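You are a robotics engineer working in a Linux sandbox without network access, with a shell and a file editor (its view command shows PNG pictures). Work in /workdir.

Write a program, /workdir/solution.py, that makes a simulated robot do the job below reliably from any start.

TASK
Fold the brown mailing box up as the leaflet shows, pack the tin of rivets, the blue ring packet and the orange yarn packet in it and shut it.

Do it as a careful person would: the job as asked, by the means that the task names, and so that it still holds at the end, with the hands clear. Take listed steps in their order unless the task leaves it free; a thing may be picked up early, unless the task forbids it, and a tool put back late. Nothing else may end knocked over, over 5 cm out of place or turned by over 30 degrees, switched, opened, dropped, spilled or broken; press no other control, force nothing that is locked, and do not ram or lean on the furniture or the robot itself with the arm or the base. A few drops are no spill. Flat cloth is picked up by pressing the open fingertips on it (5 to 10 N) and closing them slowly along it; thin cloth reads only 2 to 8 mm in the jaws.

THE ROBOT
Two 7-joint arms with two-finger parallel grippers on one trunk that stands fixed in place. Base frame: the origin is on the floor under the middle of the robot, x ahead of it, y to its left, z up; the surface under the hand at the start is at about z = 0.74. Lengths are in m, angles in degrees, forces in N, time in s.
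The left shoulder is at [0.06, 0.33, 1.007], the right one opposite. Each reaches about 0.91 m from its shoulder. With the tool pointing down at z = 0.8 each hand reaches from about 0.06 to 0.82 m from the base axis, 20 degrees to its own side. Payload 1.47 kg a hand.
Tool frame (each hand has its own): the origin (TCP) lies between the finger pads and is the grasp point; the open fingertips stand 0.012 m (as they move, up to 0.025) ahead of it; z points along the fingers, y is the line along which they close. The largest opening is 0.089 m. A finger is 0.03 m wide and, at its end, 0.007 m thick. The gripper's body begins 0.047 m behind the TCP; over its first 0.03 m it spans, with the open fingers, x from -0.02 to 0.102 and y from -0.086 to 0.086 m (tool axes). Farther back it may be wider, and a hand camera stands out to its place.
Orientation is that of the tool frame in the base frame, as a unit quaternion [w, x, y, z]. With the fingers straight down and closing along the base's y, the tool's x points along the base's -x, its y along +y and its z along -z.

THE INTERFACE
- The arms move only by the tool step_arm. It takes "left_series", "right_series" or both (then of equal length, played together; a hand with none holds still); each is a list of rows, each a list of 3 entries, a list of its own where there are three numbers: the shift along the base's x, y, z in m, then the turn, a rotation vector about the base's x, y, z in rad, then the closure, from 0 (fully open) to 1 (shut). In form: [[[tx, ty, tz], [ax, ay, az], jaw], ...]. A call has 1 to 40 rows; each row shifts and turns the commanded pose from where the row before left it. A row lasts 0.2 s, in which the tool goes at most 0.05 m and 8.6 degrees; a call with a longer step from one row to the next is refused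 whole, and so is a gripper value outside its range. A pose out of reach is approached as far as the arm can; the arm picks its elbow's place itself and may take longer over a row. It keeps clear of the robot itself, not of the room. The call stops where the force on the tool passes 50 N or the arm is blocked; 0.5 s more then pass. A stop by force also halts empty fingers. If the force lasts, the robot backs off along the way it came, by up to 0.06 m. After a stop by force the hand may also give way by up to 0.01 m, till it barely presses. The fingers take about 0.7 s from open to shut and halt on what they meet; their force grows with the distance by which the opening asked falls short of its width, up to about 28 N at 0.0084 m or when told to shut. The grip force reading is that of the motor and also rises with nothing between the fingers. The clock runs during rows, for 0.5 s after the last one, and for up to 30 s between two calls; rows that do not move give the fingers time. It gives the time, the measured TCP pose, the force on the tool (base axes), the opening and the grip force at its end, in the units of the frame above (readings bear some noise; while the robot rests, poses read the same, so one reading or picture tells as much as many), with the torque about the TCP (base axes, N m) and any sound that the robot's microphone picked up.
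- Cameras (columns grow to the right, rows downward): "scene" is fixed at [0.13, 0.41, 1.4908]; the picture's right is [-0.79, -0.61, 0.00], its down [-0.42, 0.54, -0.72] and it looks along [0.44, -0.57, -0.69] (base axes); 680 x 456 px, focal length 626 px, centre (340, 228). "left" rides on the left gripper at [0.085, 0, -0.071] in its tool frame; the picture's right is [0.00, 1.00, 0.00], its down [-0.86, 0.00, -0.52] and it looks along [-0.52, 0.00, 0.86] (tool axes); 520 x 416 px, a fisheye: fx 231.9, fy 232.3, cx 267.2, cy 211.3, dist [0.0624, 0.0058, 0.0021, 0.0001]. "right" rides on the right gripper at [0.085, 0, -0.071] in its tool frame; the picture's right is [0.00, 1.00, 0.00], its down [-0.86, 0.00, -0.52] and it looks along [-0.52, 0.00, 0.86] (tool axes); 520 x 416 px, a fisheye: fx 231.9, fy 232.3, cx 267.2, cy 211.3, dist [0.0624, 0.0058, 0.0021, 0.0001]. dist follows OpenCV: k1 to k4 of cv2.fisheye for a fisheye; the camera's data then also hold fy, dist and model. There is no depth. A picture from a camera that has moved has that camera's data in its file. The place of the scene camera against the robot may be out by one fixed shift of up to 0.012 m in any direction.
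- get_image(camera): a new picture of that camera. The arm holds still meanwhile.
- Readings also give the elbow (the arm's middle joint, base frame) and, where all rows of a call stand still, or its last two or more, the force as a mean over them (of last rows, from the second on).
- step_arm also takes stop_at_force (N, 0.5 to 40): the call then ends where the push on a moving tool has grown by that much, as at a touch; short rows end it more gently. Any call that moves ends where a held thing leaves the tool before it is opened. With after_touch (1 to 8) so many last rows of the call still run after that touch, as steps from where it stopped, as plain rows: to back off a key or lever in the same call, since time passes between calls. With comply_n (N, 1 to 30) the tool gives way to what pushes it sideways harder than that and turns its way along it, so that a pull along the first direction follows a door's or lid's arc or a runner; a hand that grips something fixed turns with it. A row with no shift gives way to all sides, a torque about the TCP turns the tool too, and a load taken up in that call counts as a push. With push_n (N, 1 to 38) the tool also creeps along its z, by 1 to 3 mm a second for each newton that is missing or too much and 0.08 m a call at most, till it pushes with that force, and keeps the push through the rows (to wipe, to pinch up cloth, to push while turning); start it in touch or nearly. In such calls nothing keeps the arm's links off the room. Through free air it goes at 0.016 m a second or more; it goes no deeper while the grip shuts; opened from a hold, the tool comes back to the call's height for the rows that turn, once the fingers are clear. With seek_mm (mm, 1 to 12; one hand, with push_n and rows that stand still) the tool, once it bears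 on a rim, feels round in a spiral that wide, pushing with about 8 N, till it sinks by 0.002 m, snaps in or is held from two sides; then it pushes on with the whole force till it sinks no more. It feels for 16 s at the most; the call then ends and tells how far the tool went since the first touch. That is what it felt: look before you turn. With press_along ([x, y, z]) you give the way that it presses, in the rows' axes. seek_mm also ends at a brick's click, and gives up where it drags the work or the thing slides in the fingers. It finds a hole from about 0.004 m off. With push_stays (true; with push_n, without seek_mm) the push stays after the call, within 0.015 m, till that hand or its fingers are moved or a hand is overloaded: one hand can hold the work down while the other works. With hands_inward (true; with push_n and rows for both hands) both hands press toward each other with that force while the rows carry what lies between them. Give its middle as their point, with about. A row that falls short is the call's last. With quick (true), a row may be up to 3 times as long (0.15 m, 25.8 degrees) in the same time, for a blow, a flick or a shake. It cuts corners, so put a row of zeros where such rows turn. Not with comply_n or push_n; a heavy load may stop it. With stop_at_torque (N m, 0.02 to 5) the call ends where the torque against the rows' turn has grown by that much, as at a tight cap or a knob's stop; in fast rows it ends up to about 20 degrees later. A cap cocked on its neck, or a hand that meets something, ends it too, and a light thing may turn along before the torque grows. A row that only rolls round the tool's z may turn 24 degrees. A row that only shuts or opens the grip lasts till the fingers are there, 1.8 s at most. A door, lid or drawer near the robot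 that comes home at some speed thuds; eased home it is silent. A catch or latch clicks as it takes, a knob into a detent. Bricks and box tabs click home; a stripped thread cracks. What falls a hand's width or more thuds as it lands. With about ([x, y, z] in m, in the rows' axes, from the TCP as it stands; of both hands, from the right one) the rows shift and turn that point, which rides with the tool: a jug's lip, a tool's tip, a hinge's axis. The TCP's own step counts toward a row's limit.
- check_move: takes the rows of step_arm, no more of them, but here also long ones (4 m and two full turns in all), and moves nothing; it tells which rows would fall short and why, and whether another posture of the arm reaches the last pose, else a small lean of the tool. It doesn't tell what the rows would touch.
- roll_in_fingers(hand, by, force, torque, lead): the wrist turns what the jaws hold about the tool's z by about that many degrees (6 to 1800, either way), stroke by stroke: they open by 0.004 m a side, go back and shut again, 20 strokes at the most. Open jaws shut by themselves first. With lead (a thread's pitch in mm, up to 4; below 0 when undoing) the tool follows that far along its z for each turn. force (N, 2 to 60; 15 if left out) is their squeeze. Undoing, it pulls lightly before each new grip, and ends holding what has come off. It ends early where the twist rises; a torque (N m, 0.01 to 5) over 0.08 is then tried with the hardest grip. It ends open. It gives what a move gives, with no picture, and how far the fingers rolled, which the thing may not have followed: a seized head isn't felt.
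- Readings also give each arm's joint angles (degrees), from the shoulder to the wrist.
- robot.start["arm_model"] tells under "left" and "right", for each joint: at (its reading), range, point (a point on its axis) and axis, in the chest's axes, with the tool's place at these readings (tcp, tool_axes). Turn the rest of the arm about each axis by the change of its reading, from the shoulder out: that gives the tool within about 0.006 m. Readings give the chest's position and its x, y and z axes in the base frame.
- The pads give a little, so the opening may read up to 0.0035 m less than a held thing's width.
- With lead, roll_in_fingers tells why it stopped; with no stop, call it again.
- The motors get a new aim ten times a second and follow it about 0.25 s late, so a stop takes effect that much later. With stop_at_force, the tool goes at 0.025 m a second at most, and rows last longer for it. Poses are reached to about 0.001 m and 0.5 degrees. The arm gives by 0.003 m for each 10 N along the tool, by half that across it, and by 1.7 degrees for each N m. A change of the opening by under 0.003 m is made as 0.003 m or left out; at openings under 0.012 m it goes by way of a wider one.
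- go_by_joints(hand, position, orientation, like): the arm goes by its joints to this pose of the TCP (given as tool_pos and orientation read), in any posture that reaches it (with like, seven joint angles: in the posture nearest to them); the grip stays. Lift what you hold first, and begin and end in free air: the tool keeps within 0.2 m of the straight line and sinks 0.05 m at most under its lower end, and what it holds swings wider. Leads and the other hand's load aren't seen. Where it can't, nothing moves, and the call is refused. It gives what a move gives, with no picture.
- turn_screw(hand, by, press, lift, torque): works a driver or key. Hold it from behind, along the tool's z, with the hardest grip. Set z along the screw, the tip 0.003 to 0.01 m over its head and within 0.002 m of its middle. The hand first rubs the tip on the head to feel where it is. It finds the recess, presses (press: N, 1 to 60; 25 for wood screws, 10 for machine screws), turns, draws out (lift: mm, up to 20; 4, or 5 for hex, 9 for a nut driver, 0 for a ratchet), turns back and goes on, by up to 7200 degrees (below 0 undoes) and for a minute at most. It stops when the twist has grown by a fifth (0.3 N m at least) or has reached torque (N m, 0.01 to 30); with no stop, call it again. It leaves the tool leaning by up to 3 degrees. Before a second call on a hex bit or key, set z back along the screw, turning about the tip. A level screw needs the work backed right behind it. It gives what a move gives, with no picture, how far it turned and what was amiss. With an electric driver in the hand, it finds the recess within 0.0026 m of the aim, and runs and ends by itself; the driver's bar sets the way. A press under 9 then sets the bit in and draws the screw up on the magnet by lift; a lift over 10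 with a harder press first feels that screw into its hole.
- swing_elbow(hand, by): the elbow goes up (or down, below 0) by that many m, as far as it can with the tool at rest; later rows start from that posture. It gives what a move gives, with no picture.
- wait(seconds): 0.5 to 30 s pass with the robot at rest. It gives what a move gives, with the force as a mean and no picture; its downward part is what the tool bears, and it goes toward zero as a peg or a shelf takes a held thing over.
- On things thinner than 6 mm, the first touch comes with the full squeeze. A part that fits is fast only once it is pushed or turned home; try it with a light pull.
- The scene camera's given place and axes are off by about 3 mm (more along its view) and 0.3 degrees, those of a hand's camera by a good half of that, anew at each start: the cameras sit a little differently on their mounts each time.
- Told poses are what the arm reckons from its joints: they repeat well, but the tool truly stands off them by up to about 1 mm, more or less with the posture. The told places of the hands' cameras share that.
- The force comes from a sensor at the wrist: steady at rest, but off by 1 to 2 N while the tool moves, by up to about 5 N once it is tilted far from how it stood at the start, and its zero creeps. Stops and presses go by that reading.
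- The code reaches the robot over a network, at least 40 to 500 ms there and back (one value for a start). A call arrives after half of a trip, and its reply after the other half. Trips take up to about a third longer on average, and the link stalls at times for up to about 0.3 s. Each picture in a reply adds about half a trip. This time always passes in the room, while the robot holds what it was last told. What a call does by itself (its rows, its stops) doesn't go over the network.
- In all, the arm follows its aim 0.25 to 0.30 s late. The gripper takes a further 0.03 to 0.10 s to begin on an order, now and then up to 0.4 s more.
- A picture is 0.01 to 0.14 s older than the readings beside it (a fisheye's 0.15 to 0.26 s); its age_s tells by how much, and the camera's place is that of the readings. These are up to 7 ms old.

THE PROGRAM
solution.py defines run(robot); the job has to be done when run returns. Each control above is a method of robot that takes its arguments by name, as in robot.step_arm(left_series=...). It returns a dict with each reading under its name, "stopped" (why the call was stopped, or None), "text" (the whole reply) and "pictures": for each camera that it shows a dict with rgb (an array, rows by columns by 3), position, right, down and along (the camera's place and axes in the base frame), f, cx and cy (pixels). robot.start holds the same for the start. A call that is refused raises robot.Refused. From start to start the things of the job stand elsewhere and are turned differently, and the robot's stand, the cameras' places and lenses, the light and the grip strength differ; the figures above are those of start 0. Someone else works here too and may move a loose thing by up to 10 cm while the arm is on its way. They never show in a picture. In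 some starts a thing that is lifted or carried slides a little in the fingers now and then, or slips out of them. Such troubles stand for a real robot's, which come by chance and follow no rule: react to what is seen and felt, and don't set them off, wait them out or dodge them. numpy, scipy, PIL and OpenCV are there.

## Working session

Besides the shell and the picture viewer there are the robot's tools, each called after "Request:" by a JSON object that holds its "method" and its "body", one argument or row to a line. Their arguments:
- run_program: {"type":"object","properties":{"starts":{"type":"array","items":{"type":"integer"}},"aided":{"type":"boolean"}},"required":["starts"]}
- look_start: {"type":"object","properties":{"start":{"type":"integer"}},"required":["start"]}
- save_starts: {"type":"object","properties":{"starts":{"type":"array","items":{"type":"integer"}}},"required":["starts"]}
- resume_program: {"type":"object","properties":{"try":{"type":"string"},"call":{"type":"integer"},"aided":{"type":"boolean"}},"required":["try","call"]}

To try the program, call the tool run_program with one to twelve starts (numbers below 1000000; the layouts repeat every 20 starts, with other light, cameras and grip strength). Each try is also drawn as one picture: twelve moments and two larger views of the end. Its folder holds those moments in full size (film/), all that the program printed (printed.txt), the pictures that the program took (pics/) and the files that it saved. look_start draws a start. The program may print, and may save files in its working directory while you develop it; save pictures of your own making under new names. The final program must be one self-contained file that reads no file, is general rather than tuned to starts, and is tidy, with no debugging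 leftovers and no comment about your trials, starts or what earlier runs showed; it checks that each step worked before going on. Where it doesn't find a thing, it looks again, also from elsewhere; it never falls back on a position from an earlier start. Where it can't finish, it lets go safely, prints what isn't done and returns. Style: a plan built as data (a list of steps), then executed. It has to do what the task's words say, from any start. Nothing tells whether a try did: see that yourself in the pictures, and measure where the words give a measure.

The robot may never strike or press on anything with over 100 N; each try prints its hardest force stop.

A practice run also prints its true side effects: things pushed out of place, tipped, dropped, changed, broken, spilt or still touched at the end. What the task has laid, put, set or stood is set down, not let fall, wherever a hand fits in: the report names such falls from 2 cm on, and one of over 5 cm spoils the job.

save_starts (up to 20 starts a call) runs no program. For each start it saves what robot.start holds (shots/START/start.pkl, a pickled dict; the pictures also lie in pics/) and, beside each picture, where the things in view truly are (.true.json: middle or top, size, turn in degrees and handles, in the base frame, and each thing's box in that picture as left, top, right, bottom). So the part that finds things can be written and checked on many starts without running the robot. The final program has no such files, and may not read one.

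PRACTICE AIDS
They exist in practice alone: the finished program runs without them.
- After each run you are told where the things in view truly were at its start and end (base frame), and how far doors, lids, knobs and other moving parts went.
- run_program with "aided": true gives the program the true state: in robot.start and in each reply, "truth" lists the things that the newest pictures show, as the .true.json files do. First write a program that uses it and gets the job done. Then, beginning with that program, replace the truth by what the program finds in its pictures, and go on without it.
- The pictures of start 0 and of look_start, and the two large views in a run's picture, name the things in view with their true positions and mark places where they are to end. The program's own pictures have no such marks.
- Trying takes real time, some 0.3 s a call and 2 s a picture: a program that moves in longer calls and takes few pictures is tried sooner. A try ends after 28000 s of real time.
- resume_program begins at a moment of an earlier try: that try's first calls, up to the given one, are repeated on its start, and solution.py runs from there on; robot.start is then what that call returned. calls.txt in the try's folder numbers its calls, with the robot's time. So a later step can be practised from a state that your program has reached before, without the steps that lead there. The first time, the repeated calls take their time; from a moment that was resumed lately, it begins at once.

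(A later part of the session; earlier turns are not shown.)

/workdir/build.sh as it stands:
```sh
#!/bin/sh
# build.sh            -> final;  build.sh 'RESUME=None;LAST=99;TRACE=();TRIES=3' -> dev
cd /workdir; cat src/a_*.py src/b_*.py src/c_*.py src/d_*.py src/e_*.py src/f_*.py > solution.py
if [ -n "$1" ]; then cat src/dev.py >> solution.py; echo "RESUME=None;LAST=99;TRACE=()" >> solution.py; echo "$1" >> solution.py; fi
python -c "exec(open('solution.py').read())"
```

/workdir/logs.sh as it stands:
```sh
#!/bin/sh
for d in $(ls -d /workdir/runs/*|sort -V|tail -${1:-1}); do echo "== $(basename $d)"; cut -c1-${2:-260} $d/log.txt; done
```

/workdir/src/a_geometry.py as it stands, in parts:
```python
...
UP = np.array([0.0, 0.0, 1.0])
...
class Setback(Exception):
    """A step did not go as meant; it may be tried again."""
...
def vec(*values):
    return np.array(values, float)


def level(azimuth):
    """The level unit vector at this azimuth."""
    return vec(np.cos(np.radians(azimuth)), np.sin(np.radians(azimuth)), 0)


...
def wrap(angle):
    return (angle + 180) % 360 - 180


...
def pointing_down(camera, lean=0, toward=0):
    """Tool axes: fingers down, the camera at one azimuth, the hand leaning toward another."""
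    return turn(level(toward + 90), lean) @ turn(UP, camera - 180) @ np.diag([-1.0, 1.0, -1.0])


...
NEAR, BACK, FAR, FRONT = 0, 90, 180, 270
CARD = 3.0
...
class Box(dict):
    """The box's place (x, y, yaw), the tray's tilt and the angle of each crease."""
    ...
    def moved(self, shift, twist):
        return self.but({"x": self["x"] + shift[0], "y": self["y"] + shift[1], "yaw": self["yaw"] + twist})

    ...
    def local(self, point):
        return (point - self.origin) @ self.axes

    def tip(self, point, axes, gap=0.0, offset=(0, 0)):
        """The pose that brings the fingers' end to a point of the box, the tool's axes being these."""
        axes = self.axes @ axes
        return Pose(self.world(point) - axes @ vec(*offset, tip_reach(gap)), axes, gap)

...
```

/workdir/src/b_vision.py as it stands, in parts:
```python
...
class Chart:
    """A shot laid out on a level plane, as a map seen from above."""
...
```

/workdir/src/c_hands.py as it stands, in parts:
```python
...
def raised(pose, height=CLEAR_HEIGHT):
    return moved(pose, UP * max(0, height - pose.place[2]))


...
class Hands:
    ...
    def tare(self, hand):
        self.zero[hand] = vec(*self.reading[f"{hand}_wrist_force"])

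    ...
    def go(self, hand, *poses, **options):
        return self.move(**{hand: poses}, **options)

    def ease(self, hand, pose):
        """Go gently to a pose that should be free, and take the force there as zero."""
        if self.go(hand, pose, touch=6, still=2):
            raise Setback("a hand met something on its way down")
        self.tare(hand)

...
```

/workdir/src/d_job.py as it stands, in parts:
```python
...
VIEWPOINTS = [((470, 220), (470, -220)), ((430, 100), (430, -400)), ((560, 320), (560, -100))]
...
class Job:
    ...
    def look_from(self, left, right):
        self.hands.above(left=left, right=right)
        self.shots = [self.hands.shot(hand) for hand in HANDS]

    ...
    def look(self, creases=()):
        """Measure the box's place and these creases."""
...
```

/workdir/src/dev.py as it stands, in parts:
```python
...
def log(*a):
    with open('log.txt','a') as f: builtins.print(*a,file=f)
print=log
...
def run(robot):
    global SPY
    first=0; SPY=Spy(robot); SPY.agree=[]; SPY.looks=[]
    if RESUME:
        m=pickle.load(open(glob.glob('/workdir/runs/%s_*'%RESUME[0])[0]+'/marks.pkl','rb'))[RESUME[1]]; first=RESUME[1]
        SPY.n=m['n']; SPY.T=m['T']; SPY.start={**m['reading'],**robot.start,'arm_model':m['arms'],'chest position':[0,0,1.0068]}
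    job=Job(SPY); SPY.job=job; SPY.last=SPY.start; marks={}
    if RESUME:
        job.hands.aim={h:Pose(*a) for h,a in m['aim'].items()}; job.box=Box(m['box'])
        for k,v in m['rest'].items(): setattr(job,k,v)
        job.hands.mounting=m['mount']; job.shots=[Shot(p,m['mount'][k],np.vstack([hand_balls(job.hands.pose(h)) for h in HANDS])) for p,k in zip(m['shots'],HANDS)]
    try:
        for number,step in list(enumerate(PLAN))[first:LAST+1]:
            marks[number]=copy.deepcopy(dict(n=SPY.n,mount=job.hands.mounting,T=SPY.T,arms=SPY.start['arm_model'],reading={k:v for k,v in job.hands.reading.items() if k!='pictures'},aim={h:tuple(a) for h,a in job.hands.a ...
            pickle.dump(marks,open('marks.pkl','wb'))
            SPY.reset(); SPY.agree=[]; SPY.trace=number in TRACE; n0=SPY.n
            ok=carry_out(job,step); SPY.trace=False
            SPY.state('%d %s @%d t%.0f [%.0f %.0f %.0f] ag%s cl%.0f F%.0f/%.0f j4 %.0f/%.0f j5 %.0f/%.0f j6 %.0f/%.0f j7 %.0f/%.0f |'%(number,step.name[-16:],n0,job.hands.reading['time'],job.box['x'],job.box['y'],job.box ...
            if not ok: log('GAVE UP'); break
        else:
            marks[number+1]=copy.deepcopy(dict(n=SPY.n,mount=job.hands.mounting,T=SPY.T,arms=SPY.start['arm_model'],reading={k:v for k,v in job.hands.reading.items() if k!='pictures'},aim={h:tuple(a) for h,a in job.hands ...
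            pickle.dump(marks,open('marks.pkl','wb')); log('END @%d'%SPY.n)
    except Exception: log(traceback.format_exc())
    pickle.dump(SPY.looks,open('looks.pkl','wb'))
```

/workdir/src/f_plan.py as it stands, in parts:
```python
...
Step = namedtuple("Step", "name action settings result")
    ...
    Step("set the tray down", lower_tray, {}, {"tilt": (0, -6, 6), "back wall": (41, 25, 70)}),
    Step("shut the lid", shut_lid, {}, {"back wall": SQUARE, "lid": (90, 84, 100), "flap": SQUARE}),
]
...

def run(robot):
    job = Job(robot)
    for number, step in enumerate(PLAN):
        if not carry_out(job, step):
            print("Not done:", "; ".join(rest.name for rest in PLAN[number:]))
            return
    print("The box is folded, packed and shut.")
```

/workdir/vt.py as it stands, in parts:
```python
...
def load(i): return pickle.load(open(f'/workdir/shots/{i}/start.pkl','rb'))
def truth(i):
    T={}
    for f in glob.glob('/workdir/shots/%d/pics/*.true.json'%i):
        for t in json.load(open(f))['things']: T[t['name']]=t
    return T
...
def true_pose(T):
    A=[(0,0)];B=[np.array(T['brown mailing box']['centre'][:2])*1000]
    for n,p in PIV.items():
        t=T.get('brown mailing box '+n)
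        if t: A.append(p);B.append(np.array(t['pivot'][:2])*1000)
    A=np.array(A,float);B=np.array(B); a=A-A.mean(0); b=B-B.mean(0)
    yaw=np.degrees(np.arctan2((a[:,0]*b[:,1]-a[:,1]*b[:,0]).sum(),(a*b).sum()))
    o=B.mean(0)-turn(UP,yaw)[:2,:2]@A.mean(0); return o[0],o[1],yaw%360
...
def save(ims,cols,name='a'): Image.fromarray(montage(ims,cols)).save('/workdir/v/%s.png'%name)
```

Request:
{"method": "run_program", "body": {
  "starts": [6],
  "aided": true
}}

```text
start 6: the program ran to its end; ended at 691 s after 364 calls; force stops 0; side effects: none; picture: runs/044_start6/film.png
truly, at the start (base frame, m): brown mailing box middle [0.542, -0.166, 0.742], turned -129.0 degrees; tin of rivets middle [0.642, 0.21, 0.754], turned 73.0 degrees; brown mailing box inside top [0.543, -0.167, 0.743], turned -129.0 degrees; blue ring packet middle [0.565, 0.233, 0.754], turned 73.0 degrees; orange yarn packet middle [0.491, 0.256, 0.754], turned 73.0 degrees; brown mailing box front wall middle [0.465, -0.104, 0.742], turned to -0.0 degrees (shut 90.0, open 0.0); brown mailing box wall top middle [0.445, -0.087, 0.742], turned to 0.0 degrees (shut 90.0, open 0.0); brown mailing box inner wall middle [0.425, -0.071, 0.742], turned to 0.0 degrees (shut 90.0, open 0.0); brown mailing box right front ear middle [0.401, -0.179, 0.742], turned to -0.0 degrees (shut 90.0, open 0.0); brown mailing box left front ear middle [0.525, -0.025, 0.742], turned to -0.0 degrees (shut 90.0, open 0.0); brown mailing box right side middle [0.48, -0.243, 0.742], turned to -0.0 degrees (shut 90.0, open 0.0); brown mailing box left side middle [0.604, -0.088, 0.742], turned to -0.0 degrees (shut 90.0, open 0.0); brown mailing box back wall middle [0.62, -0.228, 0.741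], turned to 0.0 degrees (shut 90.0, open 0.0); small picking board middle [0.565, 0.233, 0.743], turned 73.0 degrees; brown mailing box right back ear middle [0.557, -0.305, 0.741], turned to 0.0 degrees (shut 90.0, open 0.0); brown mailing box left back ear middle [0.681, -0.15, 0.741], turned to 0.0 degrees (shut 90.0, open 0.0)
truly, at the end (base frame, m): brown mailing box middle [0.43, -0.04, 0.741], turned -178.0 degrees; tin of rivets middle [0.642, 0.21, 0.754], turned 73.0 degrees; brown mailing box inside top [0.43, -0.042, 0.743], turned -178.0 degrees; blue ring packet middle [0.565, 0.233, 0.754], turned 73.0 degrees; orange yarn packet middle [0.491, 0.256, 0.754], turned 73.0 degrees; brown mailing box wall top middle [0.428, 0.033, 0.787], turned to 89.1 degrees (shut 90.0, open 0.0); brown mailing box back wall middle [0.433, -0.117, 0.764], turned to 88.6 degrees (shut 90.0, open 0.0); brown mailing box lid middle [0.43, -0.046, 0.786], turned to 91.7 degrees (shut 90.0, open 0.0); brown mailing box lid flap middle [0.428, 0.026, 0.768], turned to 88.1 degrees (shut 90.0, open 0.0); brown mailing box front wall middle [0.428, 0.037, 0.764], turned to 89.3 degrees (shut 90.0, open 0.0); brown mailing box left back ear middle [0.484, -0.112, 0.764], turned to 89.8 degrees (shut 90.0, open 0.0); brown mailing box inner wall middle [0.428, 0.03, 0.764], turned to 90.0 degrees (shut 90.0, open 0.0); brown mailing box left front ear middle [0.476, 0.035, 0.764], turned to 89.6 degrees (shut 90.0, open 0.0); brown mailing box left lid wing middle [0.501, -0.041, 0.769], turned to 94.6 degrees (shut 90.0, open 0.0); brown mailing box right side middle [0.353, -0.042, 0.764], turned to 89.1 degrees (shut 90.0, open 0.0); brown mailing box left side middle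 [0.507, -0.038, 0.764], turned to 89.1 degrees (shut 90.0, open 0.0)
truly, parts that move: brown mailing box front wall turns from 90 (shut) to 0 (open) degrees: -0 at the start, -0 to 90.7 on the way, 89.3 at the end; brown mailing box wall top turns from 90 (shut) to 0 (open) degrees: 0 at the start, 0 to 97.8 on the way, 89.1 at the end; brown mailing box inner wall turns from 90 (shut) to 0 (open) degrees: 0 at the start, 0 to 108 on the way, 90 at the end; brown mailing box right front ear turns from 90 (shut) to 0 (open) degrees: -0 at the start, -0 to 136.4 on the way, 89.6 at the end; brown mailing box left front ear turns from 90 (shut) to 0 (open) degrees: -0 at the start, -0 to 137.2 on the way, 89.6 at the end; brown mailing box right side turns from 90 (shut) to 0 (open) degrees: -0 at the start, -0 to 127.7 on the way, 89.1 at the end; brown mailing box left side turns from 90 (shut) to 0 (open) degrees: -0 at the start, -0 to 123.9 on the way, 89.1 at the end; brown mailing box back wall turns from 90 (shut) to 0 (open) degrees: 0 at the start, -0.9 to 91.1 on the way, 88.6 at the end
```

```bash
cd /workdir && ./logs.sh 1 330
```

```text
== 044_start6
0 find the blank @0 t13 [545 -162 231] ag[0.97] cl267 F0/0 j4 120/112 j5 22/2 j6 63/62 j7 147/168 | err[4.6 0.2] -0.0 
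1 ank within reach @8 t100 [457 -39 183] ag[0.97, 0.97, 0.97, 0.96] cl54 F8/13 j4 68/69 j5 28/9 j6 38/24 j7 67/28 | err[1.3 3. ] -0.3 
   mount {'left': [2.92, 0.71, -4.63, -0.14, 0.16, -0.09], 'right': [-0.58, 1.02, -3.11, -0.3, 0.19, -0.04]} 3s
2 rate the cameras @52 t120 [456 -42 183] ag[1.0] cl114 F1/0 j4 119/123 j5 4/2 j6 65/65 j7 121/110 | err[0.3 0.4] -0.3 
3 up the near side @68 t173 [455 -40 185] ag[1.0] cl19 F29/16 j4 120/123 j5 25/48 j6 10/12 j7 115/169 | err[0.9 0.7] 0.2 ns=75
4  up the far side @96 t224 [454 -38 184] ag[1.0] cl24 F29/16 j4 120/68 j5 24/26 j6 11/50 j7 116/104 | err[0.7 0.5] 0.1 ns=75 fs=73
5 in the back ears @124 t276 [453 -38 184] ag[0.99] cl57 F20/1 j4 121/99 j5 24/19 j6 13/26 j7 114/124 | err[1.6 1. ] 0.2 ns=72 fs=69 nbe=89 fbe=90
6 n the front ears @147 t324 [453 -38 184] ag[1.0] cl70 F1/20 j4 96/123 j5 19/62 j6 29/35 j7 148/99 | err[ 0.8 -0.2] 0.3 ns=73 fs=69 nfe=78 ffe=79 nbe=89 fbe=90
7 p the front wall @170 t369 [452 -38 184] ag[0.99] cl14 F10/21 j4 121/123 j5 14/63 j6 25/35 j7 40/100 | err[1.1 0.6] 0.1 ns=72 fs=69 nfe=78 ffe=79 nbe=89 fbe=90 fw=40 wt=25 iw=4/0
    @223 ['heard: click, click']
8 nd lock its tabs @195 t435 [456 -41 184] ag[1.0] cl35 F30/15 j4 114/122 j5 39/17 j6 20/34 j7 129/116 | err[ 1.5 -0.3] -0.2 nbe=89 fbe=90 fw=89
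9 lid within reach @227 t454 [434 -41 182] ag[1.0] cl84 F8/10 j4 102/124 j5 10/26 j6 36/26 j7 35/36 | err[0.8 0. ] 0.2 nbe=89 fbe=90 fw=89
10 se the back wall @238 t496 [435 -42 181] ag[0.99] cl68 F14/23 j4 96/128 j5 40/60 j6 20/37 j7 143/98 | err[0.4 1.7] -0.3 nbe=88 fbe=89 fw=89 tilt=40
11 up the near wing @257 t548 [432 -41 182] ag[0.99] cl4 F29/18 j4 82/127 j5 4/64 j6 30/0 j7 144/150 | err[0.2 2.2] 0.2 nbe=88 fbe=89 fw=89 nw=96 tilt=39
12  up the far wing @285 t600 [433 -38 181] ag[0.99] cl10 F28/18 j4 83/97 j5 4/31 j6 32/38 j7 143/92 | err[0.6 2.5] -0.2 nbe=88 fbe=89 fw=89 nw=96 fw=95/109 tilt=39
13 p the lid's flap @313 t643 [431 -37 182] ag[0.99] cl17 F31/17 j4 87/128 j5 2/41 j6 30/30 j7 146/39 | err[0.6 2.8] -0.0 nbe=88 fbe=89 fw=89 nw=96 fw=95/109 flap=66/54 tilt=39
14 et the tray down @341 t656 [431 -39 182] ag[0.97] cl146 F1/0 j4 113/128 j5 12/9 j6 29/61 j7 131/27 | err[0.3 1.8] -1.0 nbe=88 fbe=89 fw=89 bw=41 nw=95 fw=95/109 flap=66/54
15 shut the lid @348 t691 [432 -40 182] ag[1.0] cl96 F3/6 j4 124/123 j5 56/23 j6 22/33 j7 98/122 | err[ 1.8 -0. ] 0.0 nbe=89 fbe=90 fw=89 lid=92 nw=95 fw=95/109
END @364
```

View /workdir/runs/044_start6/film.png

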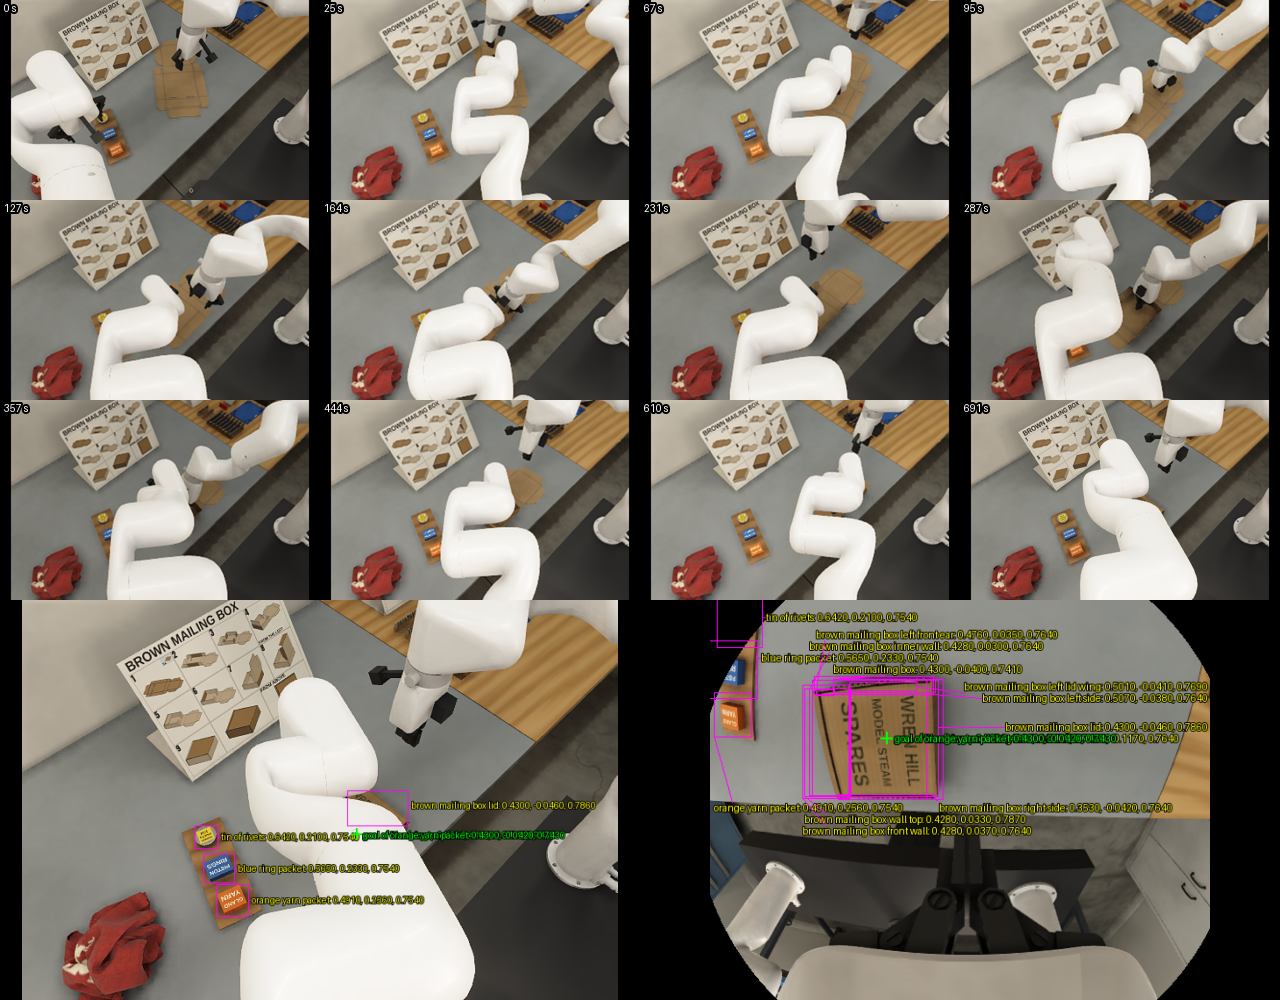

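```bash
cd /workdir
cat > t4.py <<'E'
exec(open('/workdir/vt.py').read())
E=dict(zip(range(20),[.4,.25,.25,.25,.4,.25,.3,.2,.35,.2,.25,.3,.3,.35,.25,.2,.35,.35,.3,.35]))
for i in range(20):
    T=truth(i); o='%2d e%.2f box %s '%(i,E[i],np.round(true_pose(T)))
    for n in ('tin of rivets','blue ring packet','orange yarn packet'):
        t=T.get(n); o+=' %s %s'%(n[0],np.round(np.array(t['centre'][:2])*1000).astype(int) if t else None)
    print(o, t['yaw'] if t else '')
print(T.keys()); print(T['tin of rivets'])
E
python t4.py; ls -la --time-style=full-iso runs/044_start6 | head -20; nproc
```

```text
 0 e0.40 box [ 569. -113.  158.]  t [588 152] b [638 215] o [686 276] -38.0
 1 e0.25 box [ 467. -189.  209.]  t [511 229] b [459 168] o [408 109] 139.0
 2 e0.25 box [ 471. -219.  164.]  t [347 158] b [421 128] o [493  99] -112.0
 3 e0.25 box [ 424. -256.  183.]  t [501  41] b [581  45] o [659  48] -88.0
 4 e0.40 box [ 665. -262.  187.]  t [517  32] b [569  93] o [619 153] -40.0
 5 e0.25 box [ 414. -255.  148.]  t [385 101] b [456  66] o [527  32] -116.0
 6 e0.30 box [ 542. -166.  231.]  t [642 210] b [565 233] o [491 256] 73.0
 7 e0.20 box [ 410. -202.  147.]  t [501  96] b [454 160] o [407 223] 36.0
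 8 e0.35 box [ 619. -349.  184.]  t [646  77] b [567  71] o [489  64] 95.0
 9 e0.20 box [402. -54. 178.]  t [366 262] b [444 278] o [521 294] -78.0
10 e0.25 box [ 481. -214.  191.]  t [548 124] b [470 141] o [394 157] 78.0
11 e0.30 box [524. -74. 146.]  t [670 235] b [594 260] o [520 284] 72.0
12 e0.30 box [461. -75. 178.]  t [507 317] b [467 248] o [429 180] 151.0
13 e0.35 box [ 576. -316.  175.]  t [632 195] b [586 129] o [542  65] 145.0
14 e0.25 box [ 496. -154.  180.]  t [502 196] b [582 197] o [660 198] -89.0
15 e0.20 box [ 416. -178.  148.]  t [420 246] b [376 179] o [333 114] 146.0
16 e0.35 box [ 503. -243.  191.]  t [588 115] b [509 102] o [432  90] 99.0
17 e0.35 box [ 561. -275.  201.]  t [520  25] b [531 104] o [541 182] -8.0
18 e0.30 box [ 623. -187.  169.]  t [613 102] b [535 120] o [459 138] 77.0
19 e0.35 box [ 511. -177.  181.]  t [555 134] b [634 124] o [712 114] -97.0
dict_keys(['brown mailing box', 'tin of rivets', 'brown mailing box inside', 'blue ring packet', 'orange yarn packet', 'brown mailing box right side', 'small picking board', 'brown mailing box right front ear', 'brown mailing box front wall', 'brown mailing box wall top', 'brown mailing box right back ear', 'brown mailing box inner wall', 'brown mailing box back wall', 'brown mailing box left side', 'red club t-shirt', 'brown mailing box left front ear'])
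{'name': 'tin of rivets', 'centre': [0.555, 0.134, 0.754], 'size': [0.047, 0.047, 0.017], 'yaw': -97.0, 'tilt': 0, 'foot_top_z': [0.746, 0.763], 'box': [182, 184, 215, 216]}
total 59216
drwxr-xr-x  4 agent agent     4096 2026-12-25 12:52:36.914199719 +0000 .
drwxr-xr-x 45 agent agent     4096 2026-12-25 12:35:31.234172092 +0000 ..
-rw-r--r--  1 agent agent  5195383 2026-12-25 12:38:56.466504076 +0000 calib.pkl
-rw-r--r--  1 agent agent     7485 1970-01-01 00:00:00.000000000 +0000 calls.txt
drwxr-xr-x  2 agent agent     4096 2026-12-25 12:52:36.822199716 +0000 film
-rw-r--r--  1 agent agent  1455441 1970-01-01 00:00:00.000000000 +0000 film.png
-rw-r--r--  1 agent agent     2543 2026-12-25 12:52:02.246198785 +0000 log.txt
-rw-r--r--  1 agent agent 32909853 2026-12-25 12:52:02.286198786 +0000 looks.pkl
-rw-r--r--  1 agent agent 20984668 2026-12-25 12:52:02.234198784 +0000 marks.pkl
drwxr-xr-x  2 agent agent     4096 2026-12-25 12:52:01.685313512 +0000 pics
-rw-r--r--  1 agent agent        0 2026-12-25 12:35:32.543910538 +0000 printed.txt
-rw-r--r--  1 agent agent    52162 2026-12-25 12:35:31.245941140 +0000 solution.py
2
```

```bash
cd /workdir && cat > t5.py <<'E'
exec(open('/workdir/vt.py').read())
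ims=[]
for i in (3,14,19,11,7,8):
    r=load(i); ims.append(cv2.resize(r['pictures']['scene']['rgb'],None,fx=.75,fy=.75,interpolation=cv2.INTER_AREA))
save(ims,3)
E
python t5.py
```

```text
(no output)
```

View /workdir/v/a.png

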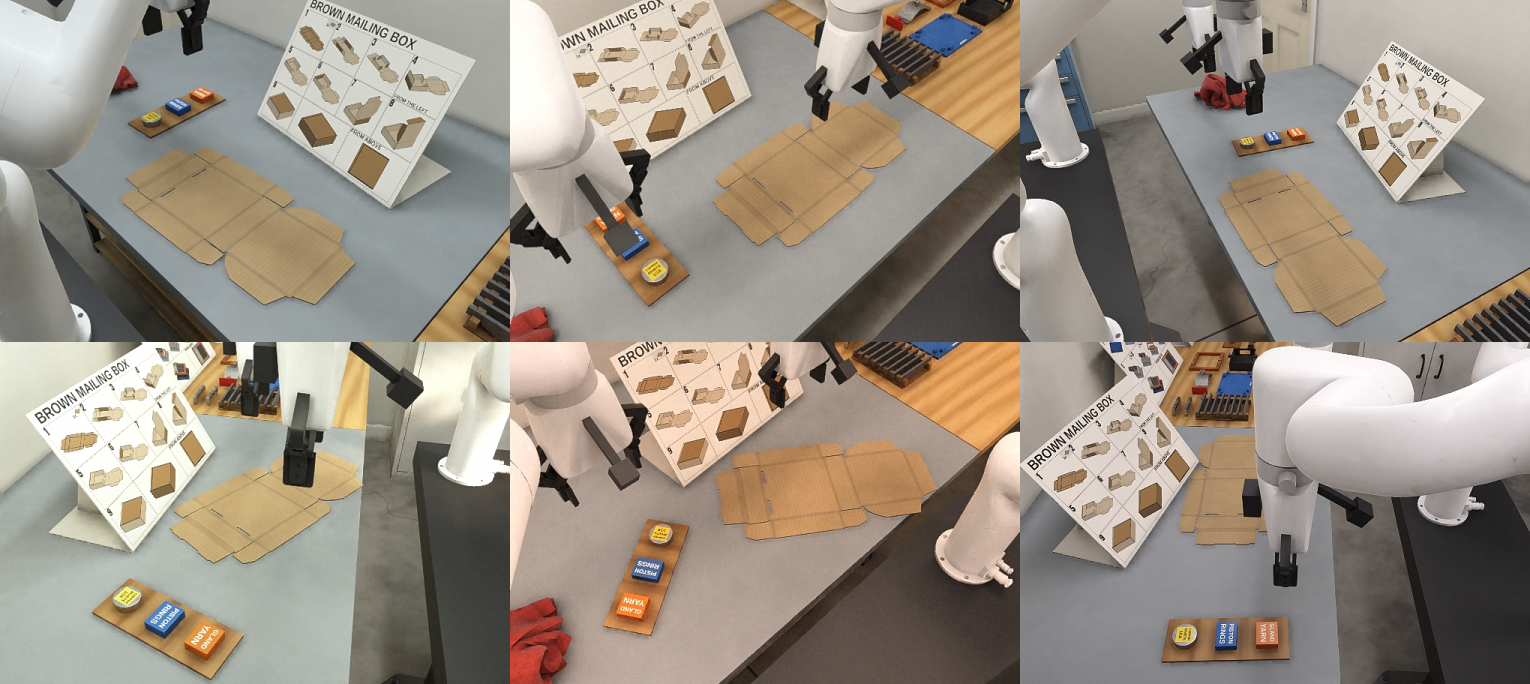

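```bash
cd /workdir && python - <<'E'
import re
p='src/b_vision.py'; s=open(p).read()
s+='''

# size and patch are the sides of an item and of its coloured part, which is seen at height above its foot.
# Its hue, the logarithms of red over green and of green over blue, lies between the two given.
Item = namedtuple("Item", "name size patch height hues")
TIN = Item("tin of rivets", (47, 47), (32, 32), 17, ((-0.25, 0.6), (0.24, 4)))
BLUE = Item("blue ring packet", (52, 40), (52, 40), 9, ((-4, -4), (-0.2, -0.2)))
ORANGE = Item("orange yarn packet", (48, 42), (48, 42), 9, ((0.46, 0.52), (0.9, 4)))
ITEMS = (TIN, BLUE, ORANGE)
BOARD = 6

Sighting = namedtuple("Sighting", "place yaw misfit")


def sight(item, shots, middle, reach):
    """The best match for an item within reach of a point, with the azimuth of its long side, or None."""
    found, step = [], 1.0 if reach < 150 else 2.0
    for shot in shots:
        chart = Chart(shot, middle - reach, middle + reach, step, BOARD + item.height)
        mask = cv2.inRange(np.log(chart.rgb[..., :2] / chart.rgb[..., 1:]), *item.hues) * chart.seen
        for operation, width in ((cv2.MORPH_CLOSE, 7), (cv2.MORPH_OPEN, 9)):
            mask = cv2.morphologyEx(mask, operation, cv2.getStructuringElement(cv2.MORPH_ELLIPSE, (int(width / step) | 1,) * 2))
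        for outline in cv2.findContours(mask, cv2.RETR_EXTERNAL, cv2.CHAIN_APPROX_SIMPLE)[0]:
            centre, sides, yaw = cv2.minAreaRect(outline)
            place = vec(*(chart.low + step * np.array(centre)), 0)
            for quarter in (0, 90):
                # A packet's side adds to its patch toward the camera.
                slant = [abs((shot.eye - place) @ level(yaw + quarter + way)) / shot.eye[2] for way in (0, 90)]
                expected = np.array(item.patch) + 2 * (17 - item.height) * np.array(slant)
                misfit = np.abs(step * (np.roll(sides, quarter // 90) + 1) / expected - 1).max()
                found.append(Sighting(place, yaw + quarter, misfit))
    return min((each for each in found if each.misfit < 0.3), key=lambda each: each.misfit, default=None)
'''
open(p,'w').write(s)

p='src/d_job.py'; s=open(p).read()
s+='''
    def seek(self, item):
        """Search the table for an item: in the newest pictures, and then from one viewpoint after another."""
        for spots in (None, *VIEWPOINTS):
            if spots:
                self.look_from(*map(viewpoint, spots))
            seen = sight(item, self.shots, vec(self.edge + 250, 50, 0), 420)
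            if seen:
                return seen
        raise Setback(f"the {item.name} is not to be seen")
'''
open(p,'w').write(s)

p='src/e_skills.py'; s=open(p).read()
s+='''

# ---------------------------------------------------------------- packing

GRIP_HEIGHT, CARRY_HEIGHT, OVER_WALL = 8, 32, 61


def grip_on(item, seen, height):
    """The open hand's pose over an item, with its camera to the left, clear of the leaflet; and the width between."""
    quarters = np.round(wrap(65 - seen.yaw) / 90)
    width = item.size[1 - int(quarters) % 2]
    pose = Box().tip(seen.place + height * UP, pointing_down(seen.yaw + 90 * quarters), width)
    return pose._replace(gap=width + 22.0), width


def check_grip(hands, item):
    if not min(item.size) - 7 < hands.pose("left").gap < max(item.size) + 3:
        raise Setback(f"the {item.name} is not between the fingers")


def pick_up(job, item, seen):
    """Come down on an item, looking again on the way, and grip it."""
    hands, height = job.hands, 130
    hands.go("left", raised(grip_on(item, seen, height)[0]))
    for _ in range(6):
        hands.go("left", grip_on(item, seen, height)[0], still=2)
        before, seen = seen, sight(item, [hands.shot("left")], seen.place, 140)
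        if not seen:
            raise Setback(f"the {item.name} is no longer where it was seen")
        shift = np.linalg.norm(seen.place - before.place)
        if height < 130 and shift < 8:
            break
        height = 62 if shift < 30 else 130
    hands.go("left", grip_on(item, seen, height)[0], still=1)
    hands.ease("left", grip_on(item, seen, GRIP_HEIGHT)[0])
    hands.go("left", hands.aim["left"]._replace(gap=0.0), still=4)
    check_grip(hands, item)


def set_down(hands, pose):
    """Lower what the left hand holds till it rests, let go and rise."""
    hands.tare("left")
    hands.go("left", moved(pose, -5 * UP), touch=3)
    hands.go("left", hands.aim["left"]._replace(gap=hands.pose("left").gap + 11), still=3)
    hands.go("left", moved(hands.aim["left"], 90 * UP), step=20)


def lies_inside(box, item, seen):
    """Whether an item lies in the box, clear of where the wings and the flap come down."""
    x, y, _ = box.local(seen.place)
    return abs(x) < 70 - min(item.size) / 2 and min(item.size) / 2 - 62 < y < 60


def pack(job, item, spot, camera):
    """Carry an item low over the table and the front wall, and set it down at its spot in the box."""
    hands, box = job.hands, job.box
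    seen = job.seek(item)
    if not lies_inside(box, item, seen):
        pick_up(job, item, seen)
        start, width = hands.aim["left"], hands.pose("left").gap

        def at(y, height):
            return box.tip((spot[0], y, height), pointing_down(camera), width)._replace(gap=0.0)

        for pose in (moved(start, (CARRY_HEIGHT - GRIP_HEIGHT) * UP), at(-135, CARRY_HEIGHT), at(-122, OVER_WALL),
                     at(spot[1], OVER_WALL)):
            hands.go("left", pose, step=25, still=1)
            check_grip(hands, item)
        set_down(hands, at(spot[1], CARD + GRIP_HEIGHT - BOARD))
        job.look()
    if not lies_inside(job.box, item, job.seek(item)):
        raise Setback(f"the {item.name} does not lie in the box")
'''
open(p,'w').write(s)

p='src/f_plan.py'; s=open(p).read()
s=s.replace('''    Step("shut the lid"''','''    Step("pack the tin of rivets", pack, dict(item=TIN, spot=(-33, 24), camera=FAR), {}),
    Step("pack the blue ring packet", pack, dict(item=BLUE, spot=(33, 22), camera=FAR), {}),
    Step("pack the orange yarn packet", pack, dict(item=ORANGE, spot=(-8, -31), camera=FRONT), {}),
    Step("shut the lid"''')
open(p,'w').write(s)

p='src/dev.py'; s=open(p).read()
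s=s.replace('''def run(robot):
    global SPY''','''_sight=sight
def sight(item,shots,middle,reach):
    r=_sight(item,shots,middle,reach); t=SPY.T.get(item.name)
    SPY.sights.append((SPY.n,item.name,middle,reach,t,[(s.picture,np.packbits(s.clear),s.eye,s.axes) for s in shots]))
    o='none' if r is None else '%s y%.0f m%.2f'%(np.round(r.place[:2]),r.yaw%180,r.misfit)
    if t and r: o+=' err%s z%.0f y%.0f t%.0f'%(np.array(t['centre'][:2])*1000-r.place[:2],t['centre'][2]*1000-740,t['yaw']%180,t['tilt'])
    if VERBOSE: log('      see',item.name[:4],reach,o)
    return r
VERBOSE=True
def run(robot):
    global SPY''').replace("SPY.looks=[]\n","SPY.looks=[]; SPY.sights=[]\n").replace("pickle.dump(SPY.looks,open('looks.pkl','wb'))","pickle.dump(SPY.looks,open('looks.pkl','wb')); pickle.dump(SPY.sights,open('sights.pkl','wb'))")
open(p,'w').write(s)
E
./build.sh "TRIES=3;PLAN=PLAN[:3]+PLAN[15:18]"; df -h /workdir | tail -1
```

```text
/dev/vda        252G  1.8G   80G   3% /
```

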